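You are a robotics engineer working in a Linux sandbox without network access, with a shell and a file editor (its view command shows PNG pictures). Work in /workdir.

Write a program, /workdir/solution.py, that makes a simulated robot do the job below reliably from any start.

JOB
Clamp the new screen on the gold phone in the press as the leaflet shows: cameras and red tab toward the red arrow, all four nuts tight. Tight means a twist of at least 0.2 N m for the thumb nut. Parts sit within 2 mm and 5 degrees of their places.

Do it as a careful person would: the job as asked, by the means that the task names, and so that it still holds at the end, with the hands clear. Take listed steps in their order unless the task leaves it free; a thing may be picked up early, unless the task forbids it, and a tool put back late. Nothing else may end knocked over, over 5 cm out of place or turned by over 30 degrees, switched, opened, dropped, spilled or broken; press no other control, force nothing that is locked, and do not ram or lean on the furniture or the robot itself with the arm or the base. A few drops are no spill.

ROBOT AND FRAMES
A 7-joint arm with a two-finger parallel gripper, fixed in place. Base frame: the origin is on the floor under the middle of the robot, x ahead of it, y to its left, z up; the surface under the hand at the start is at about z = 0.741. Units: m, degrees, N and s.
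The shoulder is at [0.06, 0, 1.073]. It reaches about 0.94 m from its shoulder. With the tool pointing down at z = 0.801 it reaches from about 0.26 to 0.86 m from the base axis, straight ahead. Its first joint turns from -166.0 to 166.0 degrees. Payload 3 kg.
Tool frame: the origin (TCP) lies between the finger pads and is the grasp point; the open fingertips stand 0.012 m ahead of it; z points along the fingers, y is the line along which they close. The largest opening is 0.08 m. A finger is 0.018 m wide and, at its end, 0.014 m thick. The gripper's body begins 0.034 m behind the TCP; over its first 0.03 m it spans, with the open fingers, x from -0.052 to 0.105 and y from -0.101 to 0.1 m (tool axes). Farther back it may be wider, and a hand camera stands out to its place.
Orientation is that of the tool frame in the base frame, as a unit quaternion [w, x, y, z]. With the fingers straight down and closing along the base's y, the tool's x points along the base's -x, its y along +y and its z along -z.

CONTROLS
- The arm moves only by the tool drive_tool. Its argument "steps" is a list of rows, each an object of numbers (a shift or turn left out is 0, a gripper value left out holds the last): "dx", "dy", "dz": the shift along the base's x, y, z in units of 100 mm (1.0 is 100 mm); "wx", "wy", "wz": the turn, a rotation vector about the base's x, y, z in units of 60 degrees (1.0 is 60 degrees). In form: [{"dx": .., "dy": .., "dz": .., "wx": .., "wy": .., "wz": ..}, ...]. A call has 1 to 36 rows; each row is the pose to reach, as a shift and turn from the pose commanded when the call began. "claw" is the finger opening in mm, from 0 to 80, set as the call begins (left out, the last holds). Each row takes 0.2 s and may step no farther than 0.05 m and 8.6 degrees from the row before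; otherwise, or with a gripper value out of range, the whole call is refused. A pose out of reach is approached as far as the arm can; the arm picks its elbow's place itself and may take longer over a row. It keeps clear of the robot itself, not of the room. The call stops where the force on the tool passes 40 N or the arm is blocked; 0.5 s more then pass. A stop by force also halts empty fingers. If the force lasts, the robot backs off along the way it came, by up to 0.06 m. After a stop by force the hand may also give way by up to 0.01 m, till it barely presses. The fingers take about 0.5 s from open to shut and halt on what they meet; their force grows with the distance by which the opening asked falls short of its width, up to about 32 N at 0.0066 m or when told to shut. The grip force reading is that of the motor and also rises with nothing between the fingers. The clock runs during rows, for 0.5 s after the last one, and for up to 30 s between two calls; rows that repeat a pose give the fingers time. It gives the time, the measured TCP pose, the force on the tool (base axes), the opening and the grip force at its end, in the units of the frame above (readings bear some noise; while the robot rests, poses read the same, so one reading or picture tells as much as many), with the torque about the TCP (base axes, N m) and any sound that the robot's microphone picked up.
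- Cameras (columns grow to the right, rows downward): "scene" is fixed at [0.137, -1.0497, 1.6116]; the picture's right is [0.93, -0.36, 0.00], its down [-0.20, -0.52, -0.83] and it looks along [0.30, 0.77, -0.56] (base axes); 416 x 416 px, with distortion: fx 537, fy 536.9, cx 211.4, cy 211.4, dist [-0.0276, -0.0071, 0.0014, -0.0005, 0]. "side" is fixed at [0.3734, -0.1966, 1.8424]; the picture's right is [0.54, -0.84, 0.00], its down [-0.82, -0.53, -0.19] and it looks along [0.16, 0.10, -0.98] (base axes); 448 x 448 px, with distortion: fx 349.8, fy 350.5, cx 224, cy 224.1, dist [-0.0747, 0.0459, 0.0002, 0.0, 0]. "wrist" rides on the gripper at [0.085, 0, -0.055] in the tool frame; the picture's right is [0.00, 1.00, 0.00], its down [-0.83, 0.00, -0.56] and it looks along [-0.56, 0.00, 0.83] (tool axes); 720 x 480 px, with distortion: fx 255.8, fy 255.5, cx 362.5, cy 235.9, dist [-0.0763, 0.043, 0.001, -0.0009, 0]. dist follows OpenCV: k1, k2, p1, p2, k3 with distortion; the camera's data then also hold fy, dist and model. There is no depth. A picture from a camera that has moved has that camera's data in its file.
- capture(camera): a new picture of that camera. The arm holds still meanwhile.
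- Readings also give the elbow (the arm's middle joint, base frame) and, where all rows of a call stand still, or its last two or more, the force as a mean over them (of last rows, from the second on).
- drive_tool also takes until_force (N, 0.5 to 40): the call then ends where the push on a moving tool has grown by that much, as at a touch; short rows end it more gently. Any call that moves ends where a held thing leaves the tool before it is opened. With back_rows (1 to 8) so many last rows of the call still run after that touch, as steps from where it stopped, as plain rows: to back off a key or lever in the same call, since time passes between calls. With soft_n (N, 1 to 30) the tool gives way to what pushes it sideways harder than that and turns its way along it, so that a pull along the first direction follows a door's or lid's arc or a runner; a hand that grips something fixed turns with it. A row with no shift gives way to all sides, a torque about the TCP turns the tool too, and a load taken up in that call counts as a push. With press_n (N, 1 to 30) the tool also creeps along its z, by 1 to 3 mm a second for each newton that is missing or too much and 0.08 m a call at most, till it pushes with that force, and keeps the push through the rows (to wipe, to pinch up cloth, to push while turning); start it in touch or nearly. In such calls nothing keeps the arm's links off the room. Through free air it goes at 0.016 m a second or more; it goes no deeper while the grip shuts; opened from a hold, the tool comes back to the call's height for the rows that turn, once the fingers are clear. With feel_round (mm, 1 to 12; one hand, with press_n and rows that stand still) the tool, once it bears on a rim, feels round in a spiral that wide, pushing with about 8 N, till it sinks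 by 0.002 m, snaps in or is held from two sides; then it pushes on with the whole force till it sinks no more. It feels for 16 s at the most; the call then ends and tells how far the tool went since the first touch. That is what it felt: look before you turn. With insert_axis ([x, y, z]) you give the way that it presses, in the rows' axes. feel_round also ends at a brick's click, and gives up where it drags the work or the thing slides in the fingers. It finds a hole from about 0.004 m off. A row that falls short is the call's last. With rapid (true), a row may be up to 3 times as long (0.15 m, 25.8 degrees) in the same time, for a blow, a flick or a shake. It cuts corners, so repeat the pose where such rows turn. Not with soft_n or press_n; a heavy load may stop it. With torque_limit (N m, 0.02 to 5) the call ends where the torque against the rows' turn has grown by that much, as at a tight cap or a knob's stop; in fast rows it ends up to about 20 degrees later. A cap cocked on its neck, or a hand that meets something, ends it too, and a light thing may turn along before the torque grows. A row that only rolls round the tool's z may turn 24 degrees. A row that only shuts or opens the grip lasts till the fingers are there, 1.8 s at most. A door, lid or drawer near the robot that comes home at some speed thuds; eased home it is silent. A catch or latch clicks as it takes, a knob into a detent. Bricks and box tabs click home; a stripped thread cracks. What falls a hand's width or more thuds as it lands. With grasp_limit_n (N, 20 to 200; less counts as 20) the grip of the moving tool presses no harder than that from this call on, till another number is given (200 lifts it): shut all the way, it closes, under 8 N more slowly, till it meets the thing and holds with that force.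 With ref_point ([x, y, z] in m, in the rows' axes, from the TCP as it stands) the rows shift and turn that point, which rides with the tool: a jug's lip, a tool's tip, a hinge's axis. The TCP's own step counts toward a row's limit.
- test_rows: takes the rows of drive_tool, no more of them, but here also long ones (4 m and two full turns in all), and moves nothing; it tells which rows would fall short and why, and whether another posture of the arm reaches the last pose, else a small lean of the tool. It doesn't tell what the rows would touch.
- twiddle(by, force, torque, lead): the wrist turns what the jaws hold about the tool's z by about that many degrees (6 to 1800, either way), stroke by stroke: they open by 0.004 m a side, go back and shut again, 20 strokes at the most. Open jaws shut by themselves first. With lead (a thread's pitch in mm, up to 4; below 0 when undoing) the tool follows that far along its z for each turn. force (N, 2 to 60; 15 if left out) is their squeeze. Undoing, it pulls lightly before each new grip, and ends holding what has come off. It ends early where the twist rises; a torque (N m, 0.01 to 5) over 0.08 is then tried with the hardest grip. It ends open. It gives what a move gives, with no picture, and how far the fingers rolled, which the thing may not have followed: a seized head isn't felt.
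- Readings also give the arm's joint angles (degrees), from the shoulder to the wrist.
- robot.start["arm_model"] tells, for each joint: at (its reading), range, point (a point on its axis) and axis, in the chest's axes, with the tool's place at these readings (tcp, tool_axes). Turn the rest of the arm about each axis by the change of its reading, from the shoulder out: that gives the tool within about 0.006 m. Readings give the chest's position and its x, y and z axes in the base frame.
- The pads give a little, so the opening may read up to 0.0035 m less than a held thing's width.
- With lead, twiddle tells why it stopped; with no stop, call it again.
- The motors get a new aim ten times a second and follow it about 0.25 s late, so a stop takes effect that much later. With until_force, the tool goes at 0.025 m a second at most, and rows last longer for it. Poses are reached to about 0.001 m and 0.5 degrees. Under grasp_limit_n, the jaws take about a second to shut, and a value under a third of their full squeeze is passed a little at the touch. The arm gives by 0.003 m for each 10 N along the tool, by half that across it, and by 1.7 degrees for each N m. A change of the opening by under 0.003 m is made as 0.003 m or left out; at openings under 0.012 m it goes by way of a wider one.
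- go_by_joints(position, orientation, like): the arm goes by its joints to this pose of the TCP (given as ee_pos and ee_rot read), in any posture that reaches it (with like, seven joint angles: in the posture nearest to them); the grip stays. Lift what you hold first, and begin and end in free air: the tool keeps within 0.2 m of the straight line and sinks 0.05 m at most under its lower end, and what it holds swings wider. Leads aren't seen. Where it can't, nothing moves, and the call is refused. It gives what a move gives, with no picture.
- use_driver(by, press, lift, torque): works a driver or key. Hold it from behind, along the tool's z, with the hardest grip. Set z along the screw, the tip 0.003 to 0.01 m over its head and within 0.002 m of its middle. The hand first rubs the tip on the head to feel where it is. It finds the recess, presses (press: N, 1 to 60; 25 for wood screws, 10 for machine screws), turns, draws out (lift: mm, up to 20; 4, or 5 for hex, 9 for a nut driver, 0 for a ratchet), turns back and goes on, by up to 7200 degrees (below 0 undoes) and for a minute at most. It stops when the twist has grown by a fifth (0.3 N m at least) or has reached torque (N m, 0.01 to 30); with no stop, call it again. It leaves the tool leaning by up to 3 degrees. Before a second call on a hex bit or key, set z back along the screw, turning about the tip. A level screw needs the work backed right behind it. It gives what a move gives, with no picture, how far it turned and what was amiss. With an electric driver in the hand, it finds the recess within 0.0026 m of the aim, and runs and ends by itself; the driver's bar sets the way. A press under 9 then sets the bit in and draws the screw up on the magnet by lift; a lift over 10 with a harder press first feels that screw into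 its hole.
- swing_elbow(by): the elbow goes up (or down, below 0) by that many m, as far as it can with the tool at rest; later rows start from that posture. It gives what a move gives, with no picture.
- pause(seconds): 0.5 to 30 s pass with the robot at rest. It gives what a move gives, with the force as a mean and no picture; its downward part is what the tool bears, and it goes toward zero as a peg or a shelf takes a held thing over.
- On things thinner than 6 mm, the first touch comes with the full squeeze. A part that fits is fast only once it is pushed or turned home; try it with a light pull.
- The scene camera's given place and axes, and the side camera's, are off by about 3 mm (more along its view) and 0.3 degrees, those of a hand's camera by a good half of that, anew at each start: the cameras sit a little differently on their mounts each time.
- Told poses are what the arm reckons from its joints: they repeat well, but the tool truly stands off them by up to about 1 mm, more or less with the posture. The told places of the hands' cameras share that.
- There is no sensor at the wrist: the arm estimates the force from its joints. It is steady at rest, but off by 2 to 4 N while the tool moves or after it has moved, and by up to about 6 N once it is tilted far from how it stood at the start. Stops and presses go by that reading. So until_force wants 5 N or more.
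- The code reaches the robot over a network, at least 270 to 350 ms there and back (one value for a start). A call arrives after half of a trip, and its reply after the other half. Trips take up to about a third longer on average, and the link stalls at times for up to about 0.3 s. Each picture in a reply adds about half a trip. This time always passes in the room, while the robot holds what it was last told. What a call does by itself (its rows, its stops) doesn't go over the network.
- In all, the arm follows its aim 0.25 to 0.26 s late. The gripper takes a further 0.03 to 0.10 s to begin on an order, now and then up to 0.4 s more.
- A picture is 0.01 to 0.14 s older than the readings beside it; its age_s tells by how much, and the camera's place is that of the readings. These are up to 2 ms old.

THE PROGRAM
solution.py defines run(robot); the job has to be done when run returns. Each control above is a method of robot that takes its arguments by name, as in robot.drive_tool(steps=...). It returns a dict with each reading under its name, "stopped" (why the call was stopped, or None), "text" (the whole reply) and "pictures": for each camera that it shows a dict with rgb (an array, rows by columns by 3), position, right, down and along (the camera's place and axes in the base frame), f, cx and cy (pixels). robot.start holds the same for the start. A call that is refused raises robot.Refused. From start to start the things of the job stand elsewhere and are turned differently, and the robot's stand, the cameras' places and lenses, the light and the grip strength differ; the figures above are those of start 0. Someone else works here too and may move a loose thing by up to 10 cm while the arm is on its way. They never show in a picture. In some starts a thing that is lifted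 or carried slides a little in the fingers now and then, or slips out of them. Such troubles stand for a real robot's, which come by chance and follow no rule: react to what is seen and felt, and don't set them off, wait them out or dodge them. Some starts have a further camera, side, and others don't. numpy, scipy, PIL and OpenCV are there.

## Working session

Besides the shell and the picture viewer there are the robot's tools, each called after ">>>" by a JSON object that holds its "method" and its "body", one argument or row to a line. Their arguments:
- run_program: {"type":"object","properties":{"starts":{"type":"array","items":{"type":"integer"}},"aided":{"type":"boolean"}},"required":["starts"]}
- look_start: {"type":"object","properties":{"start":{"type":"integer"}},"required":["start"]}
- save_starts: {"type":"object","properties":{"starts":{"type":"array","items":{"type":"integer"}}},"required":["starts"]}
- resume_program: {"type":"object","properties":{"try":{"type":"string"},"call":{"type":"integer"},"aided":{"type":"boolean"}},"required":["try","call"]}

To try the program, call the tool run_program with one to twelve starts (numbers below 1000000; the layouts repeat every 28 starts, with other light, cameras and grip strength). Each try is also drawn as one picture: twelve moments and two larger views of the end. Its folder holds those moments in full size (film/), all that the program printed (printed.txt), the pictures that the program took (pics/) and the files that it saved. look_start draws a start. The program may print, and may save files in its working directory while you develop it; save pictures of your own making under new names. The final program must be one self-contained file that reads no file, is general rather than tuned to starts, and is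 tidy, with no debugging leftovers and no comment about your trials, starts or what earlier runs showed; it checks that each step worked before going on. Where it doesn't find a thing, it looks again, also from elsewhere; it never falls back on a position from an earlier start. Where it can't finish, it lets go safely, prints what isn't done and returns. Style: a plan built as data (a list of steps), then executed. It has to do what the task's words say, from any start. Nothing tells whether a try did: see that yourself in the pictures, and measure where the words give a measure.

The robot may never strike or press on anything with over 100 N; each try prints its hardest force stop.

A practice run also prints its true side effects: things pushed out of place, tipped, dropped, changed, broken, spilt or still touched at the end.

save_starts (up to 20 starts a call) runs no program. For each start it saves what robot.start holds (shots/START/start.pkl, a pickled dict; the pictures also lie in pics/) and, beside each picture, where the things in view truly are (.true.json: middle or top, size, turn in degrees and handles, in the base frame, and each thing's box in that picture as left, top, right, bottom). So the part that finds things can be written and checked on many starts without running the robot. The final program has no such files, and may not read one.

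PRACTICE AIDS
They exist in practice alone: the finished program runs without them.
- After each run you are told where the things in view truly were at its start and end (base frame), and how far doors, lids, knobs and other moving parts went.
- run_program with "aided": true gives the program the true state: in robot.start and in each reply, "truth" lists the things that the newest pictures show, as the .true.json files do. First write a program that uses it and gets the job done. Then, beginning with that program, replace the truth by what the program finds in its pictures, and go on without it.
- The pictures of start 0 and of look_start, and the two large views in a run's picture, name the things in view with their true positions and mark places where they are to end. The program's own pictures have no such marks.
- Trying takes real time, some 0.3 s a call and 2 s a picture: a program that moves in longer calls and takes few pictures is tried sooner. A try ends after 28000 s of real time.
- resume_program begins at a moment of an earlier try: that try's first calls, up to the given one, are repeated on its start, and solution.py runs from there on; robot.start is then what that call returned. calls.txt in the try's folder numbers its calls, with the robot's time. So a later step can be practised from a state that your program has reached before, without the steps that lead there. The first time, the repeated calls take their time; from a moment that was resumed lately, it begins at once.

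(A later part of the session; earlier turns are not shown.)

```bash
cd /workdir && cat src/c_vision.py
```

```text
# ---------------------------------------------------------------------------------------------
# Measuring poses in pictures
# ---------------------------------------------------------------------------------------------

class View:
    """A picture with its camera. The camera frame has x to the right, y down and z ahead."""

    def __init__(self, picture):
        self.image = np.asarray(picture["rgb"], np.float32)
        self.told = pose(picture["position"])
        axes = np.c_[picture["right"], picture["down"], picture["along"]]
        self.told[:3, :3] = Rotation.from_matrix(axes).as_matrix()
        self.frame = self.told
        self.focal = np.array([picture["f"], picture.get("fy", picture["f"])])
        self.centre = np.array([picture["cx"], picture["cy"]])
        self.dist = np.r_[picture.get("dist", ()), np.zeros(5)][:5]
        self.blockers = []

    def pixels(self, local):
        """Where points given in the camera frame show."""
        depth = np.maximum(local[..., 2], 1e-4)
        x, y = np.clip(local[..., 0] / depth, -3, 3), np.clip(local[..., 1] / depth, -3, 3)
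        k1, k2, p1, p2, k3 = self.dist
        square = x * x + y * y
        bounded = np.minimum(square, 2 * np.sum((self.centre / self.focal) ** 2))
        gain = 1 + bounded * (k1 + bounded * (k2 + bounded * k3))
        u = x * gain + 2 * p1 * x * y + p2 * (square + 2 * x * x)
        v = y * gain + 2 * p2 * x * y + p1 * (square + 2 * y * y)
        return np.stack([u, v], -1) * self.focal + self.centre

    def project(self, points):
        return self.pixels(apply(inverse(self.frame), points))

    def scale(self, points):
        """How many pixels make a metre at these points."""
        return self.focal[0] / np.maximum(apply(inverse(self.frame), points)[:, 2], 0.03)

    def rays(self, pixels):
        """The directions in which these pixels look."""
        plain = (np.reshape(pixels, (-1, 1, 2)) - self.centre) / self.focal
        local = cv2.undistortPoints(plain, np.eye(3), self.dist)[:, 0]
        return unit(np.c_[local, np.ones(len(local))]) @ self.frame[:3, :3].T

    def contains(self, pixels, margin=0):
        size = np.array(self.image.shape[1::-1])
        return ((pixels >= margin) & (pixels <= size - 1 - margin)).all(axis=-1)

    def sample(self, pixels):
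        pixels = pixels.astype(np.float32)
        return cv2.remap(self.image, pixels[..., 0], pixels[..., 1], cv2.INTER_CUBIC,
                         borderMode=cv2.BORDER_REPLICATE)

    def hidden(self, points, blockers=()):
        """Which points lie behind the hand or behind one of the (shape, pose) blockers."""
        eye = self.frame[:3, 3]
        hidden = np.zeros(len(points), bool)
        for shape, frame in [*self.blockers, *blockers]:
            hidden |= shape.depth(frame, eye, points - eye) < 0.998
        return hidden

    def shows(self, points, blockers=()):
        return self.contains(self.project(points), 4) & ~self.hidden(points, blockers)


def visible_edges(view, shape, frame, blockers):
    """The edge points that the view shows: own coordinates, pixels, outward normals, colours."""
    edges = np.asarray(shape.edges)
    points, along = apply(frame, edges[:, :3]), edges[:, 3:6] @ frame[:3, :3].T
    eye = view.frame[:3, 3]
    keep = view.contains(view.project(points), 6)
    keep[keep] = shape.depth(frame, eye, points[keep] - eye) > 0.994
    edges, points, along = edges[keep], points[keep], along[keep]
    rays, is_mark = points - eye, edges[:, 9] > 0
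    across = unit(np.cross(rays, along)) * np.linalg.norm(rays, axis=1)[:, None] / view.focal[0]

    def free(offset):
        return np.isinf(shape.depth(frame, eye, rays + offset * across))

    one_side, other_side = free(0.03) & free(3), free(-0.03) & free(-3)
    keep = is_mark | (one_side != other_side)
    across[~is_mark & other_side] *= -1
    for offset in (-3, 3):
        keep &= ~view.hidden(points + offset * across, blockers)
        keep &= ~is_mark | (shape.depth(frame, eye, rays + offset * across) > 0.96)
    points, along, across = points[keep], along[keep], across[keep]
    pixels = view.project(points)
    normals = unit(view.project(points + 1e-4 * along) - pixels)[:, ::-1] * (1, -1)
    normals *= np.sign(np.sum(normals * (view.project(points + across) - pixels), 1))[:, None]
    return edges[keep, :3], pixels, normals, edges[keep, 6:9]


def assembly_edges(view, members, frame, blockers):
    """The same for a list of (shape, pose) members that move as one and hide each other."""
    placed, found = [(shape, frame @ place) for shape, place in members], []
    for index, (_, place) in enumerate(members):
        others = [*blockers, *placed[:index], *placed[index + 1:]]
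        local, *rest = visible_edges(view, *placed[index], others)
        found.append((apply(place, local), *rest))
    return [np.concatenate(arrays) for arrays in zip(*found)]


def match_edges(view, shape, frame, blockers, reach):
    """Find the edges of a shape or an assembly within reach pixels of where the pose puts them.

    Returns their own coordinates, the pixels found, the normals and weights (0 where none).
    """
    members = [(shape, np.eye(4))] if isinstance(shape, Shape) else shape
    local, pixels, normals, colours = assembly_edges(view, members, frame, blockers)
    if not len(local):
        return local, pixels, normals, np.zeros(0)
    offsets = np.arange(-reach - 2.5, reach + 2.6, 0.5)
    lines = pixels[:, None] + offsets[:, None] * normals[:, None]
    along = normals[:, None, ::-1] * (1, -1)
    profiles = sum(view.sample(lines + step * along) for step in (-1, 0, 1)) / 3
    slopes = -2 * ndimage.gaussian_filter1d(profiles, 1.4, axis=1, order=1, mode="nearest")
    strength = np.where(colours.any(axis=1)[:, None], np.einsum("nkc,nc->nk", slopes, colours),
                        np.linalg.norm(slopes, axis=2))
    peaks = (strength > np.roll(strength, 1, 1)) & (strength >= np.roll(strength, -1, 1))
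    peaks &= np.abs(offsets) <= reach
    score = peaks * np.sqrt(np.maximum(strength, 0)) * np.exp(-0.7 * (offsets / reach) ** 2)
    best, rows = np.clip(score.argmax(axis=1), 1, len(offsets) - 2), np.arange(len(local))
    before, top, after = (strength[rows, best + step] for step in (-1, 0, 1))
    found = offsets[best] + 0.25 * (before - after) / np.minimum(before - 2 * top + after, -1e-6)
    weights = np.clip((top - 2.5) / 8, 0, 1) * (score.max(axis=1) > 0)
    return local, pixels + np.clip(found, -reach, reach)[:, None] * normals, normals, weights


def solve(errors, weights, spread, values, scale):
    """Robust least squares; the values are drawn toward zero with the given spreads."""
    for _ in range(4):
        now = errors(values)
        slopes = np.array([errors(values + 1e-3 * step) - now for step in np.eye(len(values))]).T
        slopes *= 1e3
        trust = weights / (1 + (now / scale) ** 2) ** 2
        normal = slopes.T @ (slopes * trust[:, None]) + np.diag(1 / spread ** 2)
        values = values - np.linalg.solve(normal, slopes.T @ (trust * now) + values / spread ** 2)
    return values


def nudge(values):
    """The small motion given as three millimetres and three degrees."""
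    return pose(values[:3] * MM, values[3:6])


class Fit(NamedTuple):
    frame: np.ndarray
    share: float = 0.0          # of the visible edge points, those that agree with the pose
    count: int = 0
    correction: np.ndarray = np.eye(4)

    def suits(self, kind):
        return self.share > kind.usual_share - 0.27 and self.count > 20


def fit(views, shape, guess, spread, blockers=(), reaches=(8, 5, 3, 2), start=0.0):
    """Fit a pose near the guess. The spread tells how far it may be off, along and about its axes.

    With six more spreads, a correction of the camera's place on the hand is fitted as well.
    """
    spread, calibrating = np.asarray(spread, float), len(spread) > 6
    values, views = start * spread, [copy.copy(view) for view in views]
    for reach in reaches:
        matches = [match_edges(view, shape, guess @ nudge(values), blockers, reach)
                   for view in views]
        weights = np.concatenate([match[3] for match in matches] + [[]])
        if np.count_nonzero(weights) < 12:
            return Fit(guess)

        def errors(trial):
            parts = []
            for view, (local, found, normals, _) in zip(views, matches):
                camera = view.told @ nudge(trial[6:]) if calibrating else view.frame
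                pixels = view.pixels(apply(inverse(camera) @ guess @ nudge(trial), local))
                parts.append(np.sum((pixels - found) * normals, axis=1))
            return np.concatenate(parts)

        values = solve(errors, weights, spread, values, max(0.6, reach / 3))
        for view in views if calibrating else ():
            view.frame = view.told @ nudge(values[6:])
    frame = guess @ nudge(values)
    scales = np.concatenate([view.scale(apply(frame, match[0]))
                             for view, match in zip(views, matches)])
    agree = (np.abs(errors(values)) < np.maximum(0.8, 0.35 * MM * scales)) & (weights > 0)
    correction = nudge(values[6:]) if calibrating else np.eye(4)
    return Fit(frame, agree.mean(), agree.sum(), correction)


def best_fit(views, shape, guess, spread, blockers=(), enough=0.88):
    """A fit can lock onto a neighbouring edge, so a poor one is tried again from all round."""
    best = fit(views, shape, guess, spread, blockers, (4, 3, 2))
    axes = np.eye(len(spread))[np.flatnonzero(np.asarray(spread[:6]) > 1.5)]
    for start in [0.0, *(sign * axis for axis in axes for sign in (0.8, -0.8))]:
        if best.share >= enough:
            break
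        best = max(best, fit(views, shape, guess, spread, blockers, start=start),
                   key=lambda result: result.share * result.count)
    return best


# ---------------------------------------------------------------------------------------------
# Finding parts in pictures
# ---------------------------------------------------------------------------------------------

def patches(view, hues):
    """The outlines of the patches with these hues, or of the dark ones, at several thresholds."""
    smooth = cv2.GaussianBlur(view.image / 255, (0, 0), 0.7)
    hue, saturation, value = cv2.split(cv2.cvtColor(smooth, cv2.COLOR_RGB2HSV))
    if hues:
        masks = [((hue - hues[0]) % 360 < hues[1] - hues[0]) & (saturation > least)
                 for least in (0.4, 0.25, 0.14)]
        masks = [ndimage.binary_closing(mask, iterations=2) for mask in masks]
    else:
        masks = [ndimage.binary_opening(value < share * np.median(value))
                 for share in (0.38, 0.48, 0.58, 0.7, 0.85)]
    for mask in masks:
        outlines, _ = cv2.findContours(mask.astype(np.uint8), cv2.RETR_LIST, cv2.CHAIN_APPROX_NONE)
        yield from (cv2.convexHull(outline) for outline in outlines if len(outline) > 16)


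def patch_poses(view, hues, patch, heights, fill=0.0):
    """Level poses, at these heights, at which a patch of this colour and size shows.

    The patch has to fill at least the given share of the rectangle round it.
    """
    eye, room, found = view.frame[:3, 3], 12 + 2 * patch[2], []
    for outline, height in itertools.product(patches(view, hues), heights):
        rays = view.rays(outline)
        if rays[:, 2].max() > -0.4 or height > eye[2] - 0.06:
            continue
        points = eye + rays * (height + patch[2] * MM - eye[2]) / rays[:, 2:]
        points = (points[:, :2] / MM).astype(np.float32)
        middle, size, angle = cv2.minAreaRect(points)
        excess = np.sort(size)[::-1] - patch[:2]
        guess = level([*np.multiply(middle, MM), height], angle + 90 * (size[1] > size[0]))
        if ((excess > -5 - 0.1 * np.array(patch[:2])).all() and (excess < room).all()
                and cv2.contourArea(points) >= fill * np.prod(size)
                and all(gap_between(guess, other) > 3 * MM for other in found)):
            found.append(guess)
    return found


def guesses(view, kind, heights, blockers):
    """Where a part of this kind may lie. On the dark press, only its tab gives the screen away."""
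    found = patch_poses(view, kind.hues, kind.patch, heights)
    for tab in patch_poses(view, TAB_HUES, TAB, heights, 0.74) if kind is SCREEN else ():
        if not view.hidden(kind.middle(tab)[None], blockers)[0]:
            found += [tab @ level((0, 0, 0), turn) @ pose((-kind.red_mark[0] * MM, 0, 0))
                      for turn in (90, -90)]
    return found


def marked(views, kind, frame):
    """Whether the red mark, if the kind has one, shows where this pose puts it."""
    if not kind.red_mark:
        return True
    points = apply(frame, (kind.red_mark + np.outer((-7, 0, 7), (0, 1, 0))) * MM)
    colours = [colour for view in views
               for colour in view.sample(view.project(points)[None])[0, view.shows(points)]]
    return any(red - green > 0.1 * red + 8 + 2 * abs(green - blue) for red, green, blue in colours)


def leeway(kind, shift, rise, tilt, turn):
    """The spread of a fit for this kind; a round part has no heading."""
    return [shift, shift, rise, tilt, tilt, turn if kind.period else 0.01]


def level_pose(view, kind, guess, blockers):
    """The pose near the guess at which a part that lies flat shows in one view, or None."""
    spread = leeway(kind, 10, 8 if kind.period else 1, 0.3, 10)
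    fits = [fit([view], kind.shape, guess @ level((0, 0, 0), turn), spread, blockers)
            for turn in ((0, 180) if kind.period == 360 else (0,))]
    fits = [result for result in fits if result.share > 0.45 and marked([view], kind, result.frame)]
    return max(fits, key=lambda result: result.share).frame if fits else None


def fallen_pose(views, kind, guess, blockers):
    """The pose near the guess at which a part that may lie anyhow shows in the views, or None."""
    if kind.period:
        turns = [level((0, 0, 0), turn) @ pose(turn=tilt) for turn in range(0, kind.period, 180)
                 for tilt in ((0, 0, 0), (15, 0, 0), (-15, 0, 0), (0, 8, 0), (0, -8, 0))]
    else:
        turns = [level((0, 0, 0), turn) @ pose(turn=(0, tilt, 0)) for tilt in (0, *kind.tilts)
                 for turn in range(0, 360, 30 if tilt % 180 else 360)]
    fits = []
    for turn in turns:
        frame = shifted(guess @ turn, kind.middle(guess) - kind.middle(guess @ turn))
        frame = shifted(frame, (guess[2, 3] - kind.bottom(frame)) * UP)
        fits.append(fit(views, kind.shape, frame, leeway(kind, 8, 5, 8, 6), blockers,
                        (12, 8, 5, 3, 2)))
    fits = [result for result in fits if result.count > 20 and marked(views, kind, result.frame)
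            and kind.bottom(result.frame) > guess[2, 3] - 9 * MM]
    return max(fits, key=lambda result: result.share).frame if fits else None


def nearest(views, frame):
    """The few views that were taken from nearest to this pose."""
    return sorted(views, key=lambda view: gap_between(view.frame, frame))[:4]


def find(views, kind, heights, blockers=(), plausible=lambda frame: True, fallen=False):
    """The fits for every place where a part of this kind shows in the views, the best first."""
    found, tried = [], []

    def is_new(frame):
        return all(kind.apart(frame, other.frame) for other in found)

    for view in views:
        for guess in filter(plausible, guesses(view, kind, heights, blockers)):
            middle = kind.middle(guess)[None]
            if not is_new(guess) or view.hidden(middle, blockers)[0]:
                continue
            near = nearest([other for other in views if other.shows(middle, blockers)[0]], guess)
            if not fallen:
                frame = level_pose(view, kind, guess, blockers)
            elif len(near) > 1 and all(gap_between(guess, other) > 8 * MM for other in tried):
                tried.append(guess)
                frame = fallen_pose(near[:3], kind, guess, blockers)
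            else:
                continue
            if frame is not None:
                spread = leeway(kind, 4, 4, 4 if fallen else 1, 2)
                result = best_fit(near, kind.shape, frame, spread, blockers,
                                  kind.usual_share - 0.05)
                if result.suits(kind) and is_new(result.frame) and plausible(result.frame):
                    found.append(result)
    return sorted(found, key=lambda result: -result.share)


def tracked_points(first, second):
    """The places of the corners that can be followed from one view into the other."""
    before, after = (cv2.cvtColor(view.image.astype(np.uint8), cv2.COLOR_RGB2GRAY)
                     for view in (first, second))
    corners = cv2.goodFeaturesToTrack(before, 1200, 0.005, 4)
    if corners is None:
        return np.zeros((0, 3))
    rays = first.rays(corners)
    ends = np.array(second.project(first.frame[:3, 3] + 0.4 * rays)[:, None], np.float32, order="C")
    ends, status, _ = cv2.calcOpticalFlowPyrLK(before, after, corners, ends, winSize=(13, 13),
                                               maxLevel=2, flags=cv2.OPTFLOW_USE_INITIAL_FLOW)
    others = second.rays(ends)
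    normals = np.cross(rays, others)
    baseline = second.frame[:3, 3] - first.frame[:3, 3]
    ranges = np.sum(np.cross(baseline, others) * normals, 1) / (np.sum(normals ** 2, 1) + 1e-12)
    points = first.frame[:3, 3] + ranges[:, None] * rays
    misses = np.linalg.norm(second.project(points) - ends[:, 0], axis=1)
    return points[(status[:, 0] > 0) & (misses < 0.8) & (ranges > 0.15) & (ranges < 0.8)]


def find_leaflet(views, base):
    """The leaflet's pose, or None: its print gives its plane, its edges the place in that plane."""
    points = tracked_points(*views) - base[:3, 3]
    points = points[(points[:, 2] > 0.015) & (points[:, 2] < 0.3)
                    & (np.linalg.norm(points[:, :2], axis=1) < 0.5)]
    if len(points) < 40:
        return None
    trios = points[np.random.default_rng(0).integers(len(points), size=(600, 3))]
    normals = unit(np.cross(trios[:, 1] - trios[:, 0], trios[:, 2] - trios[:, 0]) + 1e-12)
    on_plane = np.abs(normals @ points.T - np.sum(normals * trios[:, 0], 1)[:, None]) < 4 * MM
    points = points[on_plane[np.argmax(on_plane.sum(axis=1) * (np.abs(normals[:, 2]) < 0.75))]]
    middle = np.median(points, axis=0)
    normal = np.linalg.svd(points - points.mean(axis=0), full_matrices=False)[2][2]
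    normal *= np.sign(normal[2])
    across = unit(np.cross(UP, normal))
    slope = np.cross(normal, across)
    sheet = pose(base[:3, 3] + middle - slope * middle[2] / max(slope[2], 0.1))
    sheet[:3, :3] = np.c_[across, slope, normal]
    sheet = sheet @ pose((0, 0, normal @ (points.mean(axis=0) - middle)))
    fits = [fit(views, LEAFLET, sheet @ pose((offset, 0, 0)), [15, 5, 4, 1, 1, 0.3])
            for offset in np.arange(-0.12, 0.121, 0.02)]
    best = max(fits, key=lambda result: result.count)
    return best.frame if best.share > 0.65 else None
```

```bash
cd /workdir && cat src/d_arm.py src/e_bench.py
```

```text
# ---------------------------------------------------------------------------------------------
# The arm
# ---------------------------------------------------------------------------------------------

SHOULDER = np.array([0.06, 0.0, 1.073])
DOWN = pose(turn=(0, 180, 0))
WRIST = 0.207 * UP          # from the wrist to the fingers, in the tool frame
FULL_STRETCH = 0.712        # from the shoulder to the wrist, with a little to spare
FULL_FOLD = 0.315           # nearer to the shoulder, the wrist makes the elbow swing out
MIDDLE_TWIST = 45           # the hand's heading against the arm's, with the last joint centred


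def azimuth(point):
    return np.degrees(np.arctan2(point[1] - SHOULDER[1], point[0] - SHOULDER[0]))


def radius(point):
    return np.hypot(point[0] - SHOULDER[0], point[1] - SHOULDER[1])


def polar(angle, distance, height):
    return apply(level([*SHOULDER[:2], height], angle), [distance, 0, 0])


def hand(position, heading, lean=0.0, roll=0.0):
    """A downward tool pose. The camera looks along the heading; a lean swings the tips that way."""
    return level(position, heading) @ pose(turn=(0, -lean, 0)) @ pose(turn=(roll, 0, 0)) @ DOWN


def twist(tool):
    """How far the last joint is from the middle of its range."""
    return wrap(yaw_of(tool @ DOWN) - azimuth(tool[:3, 3]) - MIDDLE_TWIST)


def stretch(tool):
    """The distance from the shoulder to the wrist at this tool pose."""
    offset = apply(inverse(tool), SHOULDER) + WRIST
    return np.hypot(np.hypot(offset[0], offset[1]) - 0.088, offset[2])


def in_reach(tool):
    return (stretch(tool) < FULL_STRETCH and radius(apply(tool, -WRIST)) > FULL_FOLD
            and abs(twist(tool)) < 150)


def route(start, goal, step):
    """Poses that lead round the shoulder to the goal, turning the way that the wrist can."""
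    def numbers(tool):
        point, upright = tool[:3, 3], tool @ DOWN
        _, pitch, roll = Rotation.from_matrix(upright[:3, :3]).as_euler("ZYX", degrees=True)
        return np.array([azimuth(point), radius(point), point[2], twist(tool), -pitch, roll])

    first, change = numbers(start), numbers(goal) - numbers(start)
    arc = np.radians(change[0]) * (first[1] + max(change[1], 0))
    turn = np.hypot(abs(change[0] + change[3]) + abs(change[5]), change[4])
    count = int(max(1, np.ceil(np.hypot(arc, np.hypot(*change[1:3])) / step), np.ceil(turn / 8)))
    states = first + np.outer(np.arange(1, count + 1) / count, change)
    return [hand(polar(*state[:3]), state[0] + state[3] + MIDDLE_TWIST, *state[4:])
            for state in states]


class Arm:
    """Moves are made from the measured pose, so that errors do not add up."""

    def __init__(self, robot):
        self.robot = robot
        self.note(robot.start)
        self.mount = inverse(self.tool) @ View(robot.start["pictures"]["wrist"]).told
        self.correction = np.eye(4)

    def note(self, reply):
        w, x, y, z = reply["ee_rot"]
        self.tool = pose(reply["ee_pos"], Rotation.from_quat([x, y, z, w]).as_rotvec(degrees=True))
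        self.opening, self.stopped = reply["opening"], reply["stopped"]
        self.swivel = reply["joint angles"][2]

    def follow(self, poses, **options):
        rows = []
        for frame in poses:
            shift, turn = frame[:3, 3] - self.tool[:3, 3], turn_between(self.tool, frame)
            values = map(float, np.r_[shift / 0.1, turn / 60])
            rows.append(dict(zip(("dx", "dy", "dz", "wx", "wy", "wz"), values)))
        self.note(self.robot.drive_tool(steps=rows, **options))

    def move(self, goal, step=0.04, **options):
        """Go to the goal through free air."""
        for _ in range(5):
            poses = route(self.tool, goal, step)
            self.follow((poses + poses[-1:])[:20], **options)
            if self.stopped:
                raise Trouble(f"the arm was stopped ({self.stopped})")
            turn = np.linalg.norm(turn_between(self.tool, goal))
            if gap_between(self.tool, goal) < 2 * MM and turn < 1.5:
                return
        raise Trouble("the arm does not reach a pose")

    def lift(self, height, step=0.02):
        self.move(shifted(self.tool, height * UP), step)

    def creep(self, goal, force, step=2 * MM):
        """Go down onto the goal, slowly, until something pushes back. Returns whether it did."""
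        height = self.tool[2, 3] - goal[2, 3]
        heights = np.linspace(height, 0, int(np.clip(abs(height) / step, 2, 36)) + 1)[1:]
        self.follow([shifted(goal, height * UP) for height in heights], until_force=force)
        return bool(self.stopped)

    def drag(self, shift, **options):
        """Slide something along the table; the load keeps the tool a little short of its aim."""
        self.follow(route(self.tool, shifted(self.tool, shift), 4.5 * MM), **options)

    def tug(self):
        """Pull upward lightly. Returns whether the hand was held back."""
        start = self.tool
        self.follow([shifted(start, rise * MM * UP) for rise in range(1, 12)], until_force=6)
        return gap_between(start, self.tool) < 6 * MM and bool(self.stopped)

    def feel_in(self, force):
        """Feel round for the way in, from a touch on a rim, and push on."""
        self.follow([self.tool] * 3, press_n=force, feel_round=3, insert_axis=[0, 0, -1])

    def raise_elbow(self):
        """The elbow drifts sideways as the hand turns; upright it is clear of everything."""
        if abs(self.swivel) > 30:
            self.note(self.robot.swing_elbow(by=0.3))

    def open(self, width):
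        self.follow([self.tool], claw=min(80.0, width / MM))

    def shut(self, force):
        self.follow([self.tool], claw=0, grasp_limit_n=force)

    def roll(self, angle, step=20, sink=0.0, **options):
        """Change the grip, then turn the upright hand clockwise.

        Returns whether the twist reached the torque limit, if one is given.
        """
        turns = np.linspace(0, -angle, int(np.ceil(abs(angle) / step)) + 1)
        rows = [{}] * 2 + [{"dz": -sink / 0.1, "wz": float(turn / 60)} for turn in turns]
        self.note(self.robot.drive_tool(steps=rows, **options))
        if self.stopped and "torque" not in self.stopped:
            raise Trouble(f"the hand was stopped ({self.stopped})")
        return bool(self.stopped)

    def look(self):
        """A wrist picture. Its axes are told more finely than those of the tool."""
        view = View(self.robot.capture(camera="wrist")["pictures"]["wrist"])
        self.tool[:3, :3] = view.told[:3, :3] @ self.mount[:3, :3].T
        view.told = self.tool @ self.mount
        view.frame = view.told @ self.correction
        view.blockers = [(hand_shape(self.opening), self.tool.copy())]
        return view


# ---------------------------------------------------------------------------------------------
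# Room for the hand
# ---------------------------------------------------------------------------------------------

def box_points(x, y, z, spacing=5):
    """Points on the faces of a box, whose spans are given in millimetres."""
    axes = [np.linspace(*span, int(np.ceil(np.ptp(span) / spacing)) + 1) for span in (x, y, z)]
    points = np.stack(np.meshgrid(*axes), -1).reshape(-1, 3)
    return points[((points == points.min(0)) | (points == points.max(0))).any(axis=1)] * MM


BODY_POINTS = np.vstack([
    box_points((-22, 22), (-101, 101), (-60, -30)), box_points((-28, 28), (-101, 101), (-115, -60)),
    box_points((-56, -28), (-15, 15), (-84, -43)), box_points((28, 85), (-8, 8), (-100, -66)),
    box_points((74, 100), (-15, 15), (-85, -45)), box_points((100, 113), (-15, 15), (-80, -53)),
    box_points((-47, 47), (-90, 47), (-210, -112), spacing=15)])
FINGER_POINTS = np.vstack([
    box_points((-9, 9), (0, 15), (-2, 12), 4), box_points((-10, 10), (0, 20), (-14, -2)),
    box_points((-11.5, 11.5), (0, 28), (-34, -14))])


def hand_points(opening):
    finger = FINGER_POINTS + (0, opening / 2, 0)
    return np.vstack([BODY_POINTS, finger, finger * (1, -1, 1)])


def shape_points(shape):
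    corners = np.vstack(shape.corners) / MM
    return box_points(*zip(corners.min(axis=0), corners.max(axis=0)))


class Relief:
    """The heights of some (shape, pose) things seen from above, grown sideways by some margins."""
    CELL = 2 * MM

    def __init__(self, things, floor, margins=(3, 6, 10, 16)):
        outlines = [apply(frame, np.vstack(shape.corners))[:, :2] for shape, frame in things]
        self.origin = np.vstack(outlines).min(axis=0) - 0.03
        heights = np.full(self.cells(np.vstack(outlines).max(axis=0) + 0.03), floor, np.float32)
        sky = 500 * UP
        for (shape, frame), outline in zip(things, outlines):
            low, high = self.cells(outline.min(axis=0)), self.cells(outline.max(axis=0))
            cells = np.mgrid[low[0]:high[0] + 1, low[1]:high[1] + 1].reshape(2, -1)
            ground = np.c_[self.origin + cells.T * self.CELL, np.full(cells.shape[1], floor)]
            tops = sky[2] + (floor - sky[2]) * shape.depth(frame, sky, ground - sky)
            heights[tuple(cells)] = np.maximum(heights[tuple(cells)], tops)
        self.grown = {0: heights}
        for margin in margins:
            size = 2 * int(np.ceil(margin * MM / self.CELL)) + 1
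            kernel = cv2.getStructuringElement(cv2.MORPH_ELLIPSE, (size, size))
            self.grown[margin] = cv2.dilate(heights, kernel)

    def cells(self, points):
        return np.rint((points[..., :2] - self.origin) / self.CELL).astype(int)

    def height(self, points, margin=0):
        heights = self.grown[margin]
        return heights[tuple(np.clip(self.cells(points), 0, np.array(heights.shape) - 1).T)]

    def room(self, points):
        """The widest margin with which the points can come straight down here; 0 if none."""
        widest = 0
        for margin in list(self.grown)[1:]:
            if (points[:, 2] < self.height(points, margin)).any():
                break
            widest = margin
        return widest


# ---------------------------------------------------------------------------------------------
# The bench: what lies where, and how to get at it
# ---------------------------------------------------------------------------------------------

TABLE = 0.741               # roughly; the press base gives the true height
PARTS = {MOULD: 1, PAD: 1, PHONE: 1, SCREEN: 1, PLATE: 1, BUFFER: 4, NUT: 4}
LEVEL = 4                   # up to this tilt a part counts as lying flat
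TIPPED = 15                 # from this tilt on a round part counts as fallen over
FREE_DEPTH = 0.42           # so far in front of the leaflet a part is clear of the table's edge
FINGER_GAP = 14 * MM        # how much wider than a part the fingers open

# Rounds of (turn from the base, radius, height over the table, twist, lean) to look from.
OUTLOOKS = [
    [(25, 0.37, 0.26, 0, 0), (0, 0.37, 0.26, 0, 0), (-25, 0.37, 0.26, 0, 0),
     (-22, 0.62, 0.26, 0, 5), (0, 0.62, 0.26, 0, 5), (22, 0.62, 0.26, 0, 5)],
    [(38, 0.5, 0.3, 0, -10), (12, 0.7, 0.29, 0, -10), (-12, 0.7, 0.29, 0, -10),
     (-38, 0.5, 0.3, 0, -10), (-12, 0.33, 0.28, 0, -15), (12, 0.33, 0.28, 0, -15)],
    [(15, 0.7, 0.28, 80, 0), (0, 0.45, 0.24, 80, 0), (0, 0.45, 0.24, -70, 0),
     (-15, 0.7, 0.28, -70, 0), (0, 0.7, 0.28, 170, -15)],
]


@dataclass(eq=False)
class Part:
    kind: Kind
    frame: np.ndarray


class Grasp(NamedTuple):
    cost: float
    frame: np.ndarray       # the part's pose, in the one of its equal turns that the grasp is for
    grip: np.ndarray        # the tool's pose in the part's frame
    width: float
    plain: bool             # upright and central enough to put the part into the press


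def strain(tool, points, relief):
    """How awkward a tool pose is; infinite where it is out of reach or there is no room."""
    room = relief.room(apply(tool, points)) if in_reach(tool) else 0
    if not room:
        return np.inf
    return 12 / room + (twist(tool) / 100) ** 4 + max(0, stretch(tool) - 0.69) / 0.02


def grasps(kind, frame, relief):
    """The ways to take a part at this pose, the best first."""
    if kind.tilts and tilt_of(frame) > TIPPED:
        return []
    itself, found = Relief([(kind.shape, np.eye(4))], -1, margins=(1,)), []
    for (x, y, z, heading, width), lean in itertools.product(kind.grips, range(-40, 33, 8)):
        points = hand_points(width * MM + FINGER_GAP)
        grip = hand(np.array([x, y, z]) * MM, heading, lean)
        grip[2, 3] += max(0, (z - 12) * MM - apply(grip, points[len(BODY_POINTS):])[:, 2].min())
        if not itself.room(apply(grip, points)):
            continue
        plain = y == 0 and abs(lean) <= 16 if kind.period else x == lean == 0
        plain &= tilt_of(frame) < LEVEL
        for turn in kind.turns:
            cost = abs(x) / (12 if kind.period else 2) + abs(lean) / 6 + (width == 60)
            cost += max(0, abs(y) - 20) / 3 + strain(frame @ turn @ grip, points, relief)
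            if cost < np.inf:
                found.append(Grasp(cost, frame @ turn, grip, width * MM, plain))
    return sorted(found, key=lambda grasp: grasp.cost)


def cheapest(options):
    """Of (cost, ...) options, the one with the least cost."""
    return min(options, key=lambda option: option[0])


def easiest(frames, grips, width, relief):
    """Of these poses for a part, the one that suits the grips best, as (strain, pose)."""
    points = hand_points(width + FINGER_GAP)
    return cheapest([(sum(strain(frame @ grip, points, relief) for grip in grips), frame)
                     for frame in frames] or [(np.inf, None)])


def seat_of(kind, post=None):
    """A part's place in the frame of the base."""
    return pose(np.r_[(0, 0) if post is None else POSTS[post], kind.seat] * MM)


class Bench:
    """Keeps track of the things on the bench, and moves the hand clear of them."""

    def __init__(self, robot):
        self.arm = Arm(robot)
        self.base = self.leaflet = None
        self.home = None            # where the base stood at first
        self.ground = None          # the corners of the work area, seen from the leaflet's foot
        self.loose, self.rests = [], []
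        self.fitted = {}            # (kind, post): pose in the frame of the base
        self.held = None            # a part whose frame is its pose in the tool frame
        self.held_width = 0.0
        self.taken_from = None      # where the held part lay

    @property
    def table(self):
        return TABLE if self.base is None else self.base[2, 3]

    @property
    def foot(self):
        """The level frame at the leaflet's lower edge, with y away from the robot."""
        return level(self.leaflet[:3, 3], yaw_of(self.leaflet))

    def press(self):
        return [(BASE.shape, self.base)] + [(kind.shape, self.base @ frame)
                                            for (kind, _), frame in self.fitted.items()]

    def fixtures(self):
        """The rests, the leaflet and the wall behind it."""
        if self.leaflet is None:
            return list(self.rests)
        return self.rests + [(LEAFLET, self.leaflet), (WALL, self.foot)]

    def things(self, without=None):
        return self.press() + self.fixtures() + [(part.kind.shape, part.frame)
                                                 for part in self.loose if part is not without]

    def relief(self, without=None):
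        return Relief(self.things(without), self.table - 4 * MM)

    def travel(self, goal, opening=None):
        """Rise, go over whatever is on the way, and come down onto the goal."""
        arm, height = self.arm, self.table + 0.2
        if self.base is not None:
            points, relief = hand_points(max(arm.opening, opening or 0)), self.relief()
            if self.held:
                load = apply(self.held.frame, shape_points(self.held.kind.shape))
                points = np.vstack([points, load])
            path = [apply(tool, points) - tool[2, 3] * UP
                    for tool in [arm.tool] + route(arm.tool, goal, 0.012)]
            height = 0.02 + max((relief.height(place, 16) - place[:, 2]).max() for place in path)
        if height > arm.tool[2, 3] + 3 * MM:
            arm.lift(height - arm.tool[2, 3])
        arm.raise_elbow()
        over = shifted(goal, max(0, height - goal[2, 3]) * UP)
        arm.move(over, 0.03 if self.held else 0.045,
                 **({} if opening is None else {"claw": min(80.0, opening / MM)}))
        if over[2, 3] > goal[2, 3]:
            arm.move(goal, 0.02)
        self.check_hold()

    def holds(self):
        least = max(self.held_width - 5 * MM, self.held_width / 2)
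        return self.held is not None and least < self.arm.opening < self.held_width + 4 * MM

    def check_hold(self):
        if self.held and not self.holds():
            raise Trouble(f"the {self.held.kind.name} is not in the fingers")

    def look_from(self, angle, distance, height, turn=0, lean=0):
        self.travel(hand(polar(angle, distance, self.table + height), angle + turn, lean),
                    None if self.held else 0.08)
        return self.look()

    def look(self):
        view = self.arm.look()
        if self.held:
            view.blockers.append((self.held.kind.shape, self.arm.tool @ self.held.frame))
        return view

    def look_beside(self, tool, opening):
        """Look at what lies under a tool pose from another side, for its height to show."""
        relief, points = self.relief(), hand_points(opening)
        options = [shifted(tool, apply(level((0, 0, 0), yaw_of(tool @ DOWN)), offset))
                   for rise in (0.02, 0.05) for offset in ((-0.08, 0, rise), (0, 0.07, rise),
                                                           (0, -0.07, rise))]
        options = [option for option in options if strain(option, points, relief) < 4]
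        self.travel((options + [shifted(tool, 0.06 * UP)])[0], opening)
        return self.look()

    def find_base(self):
        """Look round, from the hand's side outward, until the base shows."""
        start = azimuth((self.arm.tool if self.base is None else self.base)[:3, 3])
        angles = sorted({*range(-90, 91, 30), start}, key=lambda angle: abs(angle - start))
        for (distance, height, lean), angle in itertools.product(
                [(0.5, 0.29, 10), (0.62, 0.3, 0), (0.38, 0.26, 0)], angles):
            views = [self.look_from(angle, distance, height, lean=lean)]
            if (PLATE, None) in self.fitted:
                seat = self.fitted[PLATE, None]
                found = [result.frame @ turn @ inverse(seat) for turn in PLATE.turns
                         for result in find(views, PLATE, [self.table + seat[2, 3]])]
                found = [frame for frame in found if marked(views, BASE, frame)]
            else:
                found = [result.frame for result in find(views, BASE, [self.table])]
            if found:
                self.base = level([*found[0][:2, 3], self.table], yaw_of(found[0]))
                return
        raise Trouble("the press base is nowhere to be seen")

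    def calibrate(self):
        """Measure the base, and the camera's place on the hand, from all round."""
        angle, distance = azimuth(self.base[:3, 3]), min(radius(self.base[:3, 3]) - 0.03, 0.7)
        views = [self.look_from(angle, distance, 0.145, turn, lean)
                 for turn, lean in ((-80, 0), (-80, 20), (0, 0), (0, -20), (80, 0))]
        result = best_fit(views, BASE.shape, self.base,
                          [5, 5, 3, 0.02, 0.02, 2, 3, 3, 3, 0.3, 0.3, 0.3])
        if result.share < 0.82 or not marked(views, BASE, result.frame):
            raise Trouble("the pictures of the base do not agree")
        self.base = self.home = result.frame
        self.arm.correction = result.correction

    def find_leaflet(self):
        """The leaflet stands close behind the press, so the hand has to know it to keep off it."""
        for turn, distance, lean in ((0, 0.58, 35), (0, 0.5, 25), (12, 0.6, 35), (-12, 0.6, 35)):
            angle = azimuth(self.base[:3, 3]) + turn
            views = [self.look_from(angle + side, distance, 0.26, -side, lean) for side in (2, -2)]
            self.leaflet = find_leaflet(views, self.base)
            if self.leaflet is not None:
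                return
        raise Trouble("the leaflet is nowhere to be seen")

    def missing(self, kind):
        return (PARTS[kind] - sum(fitted is kind for fitted, _ in self.fitted)
                - sum(part.kind is kind for part in [*self.loose, self.held] if part))

    def find_parts(self):
        """Find all the parts that are not in the press yet."""
        views, loose = [], []
        ways = [False] if self.ground is None else [False, True]
        for outlooks in OUTLOOKS:
            views += [self.look_from(azimuth(self.base[:3, 3]) + turn, *rest)
                      for turn, *rest in outlooks]
            self.loose = loose
            self.spot_on_posts(views)
            for tilted, kind in itertools.product(ways, PARTS):
                if self.missing(kind):
                    self.spot(views[::-1], kind, tilted)
            if not any(self.missing(kind) for kind in PARTS):
                break
        if self.ground is None:
            places = [self.base[:3, 3]] + [part.frame[:3, 3] for part in self.loose]
            places = np.vstack([apply(inverse(self.foot), places)[:, :2], (0, -FREE_DEPTH)])
            self.ground = places.min(axis=0), places.max(axis=0)

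    def near_ground(self, place, margin):
        """Whether a place is near enough to the work area to be on the table."""
        local = apply(inverse(self.foot), place)[:2]
        return (np.linalg.norm(local - np.clip(local, *self.ground)) < margin
                and local[1] > -FREE_DEPTH - 0.11 and radius(place) > 0.32)

    def spot(self, views, kind, tilted):
        """Add the missing parts of this kind that lie flat, or else those that lie anyhow."""
        heights = {0, REST_HEIGHT} if kind in (PHONE, SCREEN) else {0}
        if self.ground is not None:
            heights |= {REST_HEIGHT, kind.seat * MM, min(kind.seat, BUFFER.seat) * MM}
        relief = Relief([thing for thing in self.things() if thing[0] not in (LEAFLET, WALL)], 0, ())
        outline = shape_points(kind.shape)
        known = [part.frame for part in self.loose if part.kind is kind]
        known += [self.base @ seat for (other, _), seat in self.fitted.items() if other is kind]

        def plausible(frame):
            bottom = kind.bottom(frame)
            lowest = max(self.table, 0 if tilted else relief.height(frame[:3, 3])) - 9 * MM
            highest = max(self.table, relief.height(apply(frame, outline)).max())
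            return (gap_between(frame, self.base) < 0.62 and radius(frame[:3, 3]) > 0.24
                    and lowest < bottom < highest + (20 if kind.period else 7) * MM
                    and all(kind.apart(frame, other) for other in known))

        found = find(views, kind, self.table + np.sort([*heights]), self.things(), plausible, tilted)
        for frame in [result.frame for result in found[:self.missing(kind)]]:
            if tilt_of(frame) < LEVEL and frame[2, 3] < self.table + 5 * MM:
                frame = level([*frame[:2, 3], self.table], yaw_of(frame))
            self.loose.append(Part(kind, frame))
            if self.ground is None:
                self.note_rest(self.loose[-1])

    def spot_on_posts(self, views):
        """Add the buffers that sit on posts, which hide their middles."""
        for post in range(4 if (PLATE, None) in self.fitted else 0):
            seat = self.base @ seat_of(BUFFER, post)
            if (BUFFER, post) not in self.fitted and all(
                    BUFFER.apart(seat, part.frame) for part in self.loose if part.kind is BUFFER):
                result = best_fit(nearest(views, seat), BUFFER.shape, seat,
                                  leeway(BUFFER, 2, 3, 0.5, 0), self.things(), BUFFER.usual_share)
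                if result.suits(BUFFER) and gap_between(result.frame, seat) < 6 * MM:
                    self.loose.append(Part(BUFFER, result.frame))

    def note_rest(self, part):
        """The phone and the screen come on rests, which they hide."""
        frame = level([*part.frame[:2, 3], self.table + REST_HEIGHT], yaw_of(part.frame))
        if (part.kind in (PHONE, SCREEN) and gap_between(frame, part.frame) < 6 * MM
                and tilt_of(part.frame) < LEVEL
                and all(gap_between(frame, other) > 0.025 for _, other in self.rests)):
            self.rests.append((REST, frame))

    def measure_base(self, views, shift=2, turn=0.3):
        """Correct the pose of the base from close by, with the help of the parts that hide it."""
        shape, play, others = BASE.shape, (0.05, 0.02), self.things()[1:]
        if (PLATE, None) in self.fitted:
            shape = [(COVERED_BASE, np.eye(4))]
            shape += [(kind.shape, seat) for (kind, _), seat in self.fitted.items()
                      if kind in (PLATE, BUFFER)]
            others = [(kind.shape, self.base @ seat) for (kind, _), seat in self.fitted.items()
                      if kind not in (PLATE, BUFFER)] + self.things()[len(self.press()):]
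            play = (0.5, 0.2)
        result = best_fit(views, shape, self.base, leeway(BASE, shift, *play, turn), others, 0.78)
        if result.share < 0.45 or result.count < 15:
            raise Trouble("the base is not where it was")
        self.base = level([*result.frame[:2, 3], self.table], yaw_of(result.frame))
```

```bash
cd /workdir && cat src/f_job.py
```

```text
# ---------------------------------------------------------------------------------------------
# Taking parts and laying them down
# ---------------------------------------------------------------------------------------------

LEANS = (-46, 30)           # how far the hand can lean with only its fingertips near the table


class Handler(Bench):

    def pose_over(self, part):
        """A tool pose from which to look at a part that cannot be gripped as it lies."""
        place, relief, points = part.kind.middle(part.frame), self.relief(), hand_points(0.04)
        tools = [hand(apply(level(place, heading), (-back, 0, rise)), heading, lean)
                 for rise in (0.05, 0.075, 0.1) for back in (0, 0.06, 0.12)
                 for heading in range(0, 360, 30) for lean in (0, 20)]
        cost, tool = cheapest((strain(tool, points, relief)
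                               + 60 * np.linalg.norm(tool[:3, 3] - place), tool) for tool in tools)
        if cost == np.inf:
            raise Trouble(f"the {part.kind.name} is out of reach")
        return tool

    def inspect(self, part):
        """Measure a part's pose from close by, and follow it up if it lies otherwise than known."""
        kind = part.kind
        for _ in range(3):
            options = grasps(kind, part.frame, self.relief(part))
            if options:
                tool = shifted(options[0].frame @ options[0].grip, 0.045 * UP)
                opening = options[0].width + FINGER_GAP
            else:
                tool, opening = self.pose_over(part), 0.04
            views = [self.look_beside(tool, opening)]
            self.travel(tool)
            views.append(self.look())
            expected, part.frame = part.frame, self.measure(part, views)
            if np.linalg.norm(kind.middle(part.frame) - kind.middle(expected)) < 0.015:
                return self.note_rest(part)
        raise Trouble(f"the {kind.name} does not stay where it is")

    def measure(self, part, views):
        """The pose of a part in close views, or in the last where they just miss agreeing."""
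        kind, others = part.kind, self.things(part)
        first = best_fit(views, kind.shape, part.frame, leeway(kind, 3, 1.5, 4, 2), others,
                         kind.usual_share - 0.05)
        fits = [first] if first.share > 0.6 else []
        if first.share < 0.78 or not marked(views, kind, first.frame):
            fits += find(views, kind, [kind.bottom(part.frame)], others,
                         lambda frame: gap_between(frame, part.frame) < 0.12, fallen=True)
        if kind.period and first.share > 0.5 and not any(result.suits(kind) for result in fits):
            fits.append(best_fit(views[-1:], kind.shape, first.frame, leeway(kind, 2, 2, 0.5, 1),
                                 others))
        fits = [result for result in fits
                if result.suits(kind) and marked(views, kind, result.frame)]
        if not fits:
            raise Trouble(f"the {kind.name} is not where it was")
        frame = max(fits, key=lambda result: result.share).frame
        if tilt_of(frame) > LEVEL:
            return frame
        frame = levelled(frame, kind.patch[2] * MM)
        if 0 < frame[2, 3] - self.table < 3 * MM:
            frame = fit(views, kind.shape, level([*frame[:2, 3], self.table], yaw_of(frame)),
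                        leeway(kind, 2, 0.05, 0.02, 1), others, (4, 3, 2)).frame
        return frame

    def take(self, part, grasp):
        arm, kind, goal = self.arm, part.kind, grasp.frame @ grasp.grip
        self.travel(shifted(goal, 0.03 * UP), grasp.width + FINGER_GAP)
        if arm.creep(goal, 9, 3 * MM) and arm.tool[2, 3] > goal[2, 3] + 3 * MM:
            raise Trouble(f"the hand met something on its way down to the {kind.name}")
        arm.shut(kind.force)
        frame = inverse(arm.tool) @ grasp.frame
        self.loose.remove(part)
        self.held = Part(kind, shifted(frame, (0, -(frame @ grasp.grip)[1, 3], 0)))
        self.held_width, self.taken_from = grasp.width, arm.tool.copy()
        self.check_hold()
        arm.lift(0.025, 0.01)

    def measure_held(self, doubtful=False):
        """Take a picture and correct the pose of the held part from it.

        One picture hardly tells how far off a small part is, so its height in the fingers
        stands unless the picture or a touch speaks against it.
        """
        view, kind = self.arm.look(), self.held.kind
        guess, enough = self.arm.tool @ self.held.frame, kind.usual_share - 0.05
        result = best_fit([view], kind.shape, guess, [4, 2, 3, 1, 4, 1 if kind.period else 0.01],
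                          self.press(), enough)
        if not kind.period and not doubtful:
            steady = best_fit([view], kind.shape, guess, [2, 0.2, 0.1, 0.1, 1, 0.01],
                              self.press(), enough)
            result = steady if steady.share > result.share - 0.07 else result
        if not result.suits(kind):
            raise Trouble(f"the {kind.name} does not sit right in the fingers")
        self.held.frame = inverse(self.arm.tool) @ result.frame
        view.blockers.append((kind.shape, result.frame))
        return view

    def let_go(self):
        """Open the fingers and draw them up. Returns the part, which is loose again."""
        part = Part(self.held.kind, self.arm.tool @ self.held.frame)
        self.arm.open(self.held_width + FINGER_GAP)
        self.held = None
        self.loose.append(part)
        self.arm.lift(0.05, 0.015)
        return part

    def touch_down(self, tool):
        """Lower the held part to about this tool pose. Returns whether something bears it."""
        self.travel(shifted(tool, 0.02 * UP))
        return self.arm.creep(shifted(tool, -0.008 * UP), 7)

    def free_spot(self, kind, grips, width, also=()):
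        """A free place in easy reach to lay a part down, with room for these grips."""
        relief = Relief(self.things() + list(also), self.table - 4 * MM)
        outline = shape_points(kind.shape)
        outline = outline[outline[:, 2] == outline[:, 2].min()] * (1, 1, 0)
        outline = np.vstack([outline, outline + 0.02 * unit(outline + 1e-9) * (1, 1, 0)])
        places = [polar(azimuth(self.base[:3, 3]) + turn, distance, self.table)
                  for turn in range(-40, 41, 2) for distance in np.arange(0.39, 0.72, 0.015)]
        remoteness = 8 * np.linalg.norm(places - self.base[:3, 3], axis=1)
        least, best = np.inf, None
        for index in np.argsort(remoteness):
            place = places[index]
            if remoteness[index] + len(grips) > least:
                break
            if not self.near_ground(place, 0.05):
                continue
            frames = [level(place, azimuth(place) + heading) for heading in range(0, 360, 30)]
            frames = [frame for frame in frames if relief.room(apply(frame, outline)) == 16]
            cost, frame = easiest(frames, grips, width, relief)
            if cost + remoteness[index] < least and any(grasp.plain and grasp.cost < 3
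                                                        for grasp in grasps(kind, frame, relief)):
                least, best = cost + remoteness[index], frame
        if best is None:
            raise Trouble(f"there is no free place for the {kind.name}")
        return best

    def move_aside(self, part, grasp, also):
        frame = self.free_spot(part.kind, [grasp.grip], grasp.width, also)
        self.take(part, grasp)
        if not self.touch_down(frame @ inverse(self.held.frame)):
            raise Trouble(f"there is nothing to bear the {part.kind.name}")
        self.check_hold()
        part = self.let_go()
        part.frame = level([*part.frame[:2, 3], self.table], yaw_of(part.frame))

    def tipping_grips(self, part):
        """The ways to take a fallen round part, as (cost, tool pose, lean to lay it down with).

        A grip along its axis cannot tip it up, but gets it away from what it has rolled against.
        """
        kind, tilt, relief = part.kind, tilt_of(part.frame), self.relief(part)
        _, _, height, _, width = kind.grips[0]
        place = [*kind.middle(part.frame)[:2], self.table + (height - 0.5) * MM]
        toward = np.degrees(np.arctan2(part.frame[1, 2], part.frame[0, 2]))
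        step = 30 if tilt > 180 - TIPPED else 180 if kind is BUFFER else 360
        ways = [(turn + 90 - 90 * side, first, np.clip(first + side * tilt, *LEANS))
                for turn in range(0, 360, step) for side in (1, -1)
                for first in np.linspace(*LEANS, 6)]
        ways += [(turn, lean, lean) for turn in (90, 270) for lean in (-24, 0, 24)]
        points, options = hand_points(width * MM + FINGER_GAP), []
        for (turn, first, last), (x, *_) in itertools.product(ways, kind.grips):
            tool = hand(apply(level(place, toward + turn), (x * MM, 0, 0)), toward + turn, first)
            cost = strain(tool, points, relief) + abs(x) - abs(last - first) / 4
            options.append((cost, tool, last))
        return [option for option in options if option[0] < np.inf]

    def tip_up(self, part, tool, lean, also):
        """Take a fallen round part with the hand leaning one way; lay it down leaning the other."""
        kind, grip = part.kind, inverse(part.frame) @ tool
        place = kind.grips[0][2] * MM * UP
        width = np.ptp(apply(inverse(grip), np.vstack(kind.shape.corners))[:, 1])
        spot = self.free_spot(kind, [hand(place, 0, end) for end in LEANS], width, also)
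        self.take(part, Grasp(0, part.frame, grip, width, False))
        tool = spot @ hand(place, 0, lean)
        tool = shifted(tool, max(0, self.table - kind.bottom(tool @ self.held.frame)) * UP)
        self.travel(shifted(tool, 0.02 * UP))
        self.arm.creep(tool, 7)
        self.let_go()

    def slides(self, part, flat):
        """The (effort, shift) slides off what a part leans on and into nothing else, in order."""
        outline = apply(flat, shape_points(part.kind.shape))
        things = self.things(part)
        apart = [thing for thing in things if Relief([thing], 0, ()).height(outline).max() == 0]
        relief, others = Relief(things, 0, (3,)), Relief(apart, 0, ())
        options = []
        for heading in range(0, 360, 10):
            way = (flat @ level((0, 0, 0), heading))[:3, 0]
            downhill = way @ part.frame[:3, 2]
            for length in np.arange(0.005, 0.16, 0.005) if downhill > -0.03 else ():
                if (others.height(outline + length * way).any()
                        or not self.near_ground(flat[:3, 3] + length * way, 0.11)):
                    break
                if length > 0.02 and not relief.height(outline + length * way, 3).any():
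                    options.append((length - 0.1 * downhill, length * way))
        return sorted(options, key=lambda option: option[0])

    def pressing_pose(self, part, shift, relief):
        """Where to press the shut fingers on a part to give it this shift, as (cost, tool pose)."""
        kind, options = part.kind, [(np.inf, None)]
        top = Relief([(kind.shape, part.frame)], 0)
        for ahead in (0.012, 0.03, 0.045, 0.06, 0.072) if kind.period else (0,):
            tip = kind.middle(part.frame) + ahead * unit(shift)
            if ahead < 0.02 or top.height(tip + 0.01 * unit(shift)):
                tip[2] = top.height(tip, 6)
                for lean in (0, -32, 30, -42):
                    tools = [hand(tip, heading, lean) @ pose((0, 0, -12 * MM))
                             for heading in range(0, 360, 30)]
                    tools = [tool for tool in tools
                             if strain(shifted(tool, shift), hand_points(0), relief) < np.inf]
                    cost, tool = easiest(tools, [np.eye(4)], 0, relief)
                    cost += abs(lean) / 10 + 100 * (tip[2] - self.table) + (20 * ahead) ** 4
                    options.append((cost, tool))
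        return cheapest(options)

    def drag_free(self, part):
        """Slide a part that leans, is shut in or lies too far off into the open."""
        kind, relief, options = part.kind, self.relief(part), [(np.inf, None, None)]
        flat = level([*part.frame[:2, 3], self.table], yaw_of(part.frame))
        for effort, shift in self.slides(part, flat)[::2]:
            if 80 * effort > cheapest(options)[0] - 3:
                break
            found = grasps(kind, shifted(flat, shift), relief)
            if found:
                cost, tool = self.pressing_pose(part, shift, relief)
                options.append((80 * effort + found[0].cost + cost, tool, shift))
        cost, tool, shift = cheapest(options)
        if cost == np.inf:
            raise Trouble(f"the hand cannot get at the {kind.name}")
        self.travel(shifted(tool, 0.02 * UP), 0)
        if not self.arm.creep(shifted(tool, -0.01 * UP), 6):
            raise Trouble(f"the fingers do not find the {kind.name}")
        self.arm.drag(shift, press_n=14 if kind is PLATE else 8, insert_axis=[0, 0, -1])
        self.arm.lift(0.05, 0.015)
        part.frame = shifted(flat, shift)

    def within_grasp(self, part):
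        """Whether the fingers can take a round part, standing or fallen."""
        if tilt_of(part.frame) > TIPPED:
            return bool(self.tipping_grips(part))
        return bool(grasps(part.kind, part.frame, self.relief(part)))

    def rearrange(self, part, also=()):
        """Bring a part nearer to lying flat in the open, clear of the things given."""
        options = grasps(part.kind, part.frame, self.relief(part))
        tipping = self.tipping_grips(part) if part.kind.tilts and not options else []
        if options:
            self.move_aside(part, options[0], also)
        elif tipping and tilt_of(part.frame) > TIPPED:
            self.tip_up(part, *cheapest(tipping)[1:], also)
        else:
            self.drag_free(part)

    def best_grasp(self, part, seats):
        """The best grasp that takes the part straight to one of the seats, as (cost, grasp)."""
        relief = self.relief(part)
        found = grasps(part.kind, part.frame, relief)
        options = [(grasp.cost + easiest(seats, [grasp.grip], grasp.width, relief)[0], grasp)
                   for grasp in found[:40] if grasp.plain]
        return cheapest(options + [(100 if found else 200, None)])

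    def fetch(self, kind, post):
        """Take a part of this kind in a grip with which it can go into the press."""
        seats = [self.base @ seat_of(kind, post) @ turn for turn in kind.turns]
        for _ in range(6):
            parts = [part for part in self.loose if part.kind is kind]
            if not parts:
                raise Trouble(f"the {kind.name} is nowhere to be seen")
            part = min(parts, key=lambda part: self.best_grasp(part, seats)[0])
            self.inspect(part)
            _, grasp = self.best_grasp(part, seats)
            if grasp:
                return self.take(part, grasp)
            self.rearrange(part)
        raise Trouble(f"the {kind.name} cannot be taken so that it goes into the press")
```

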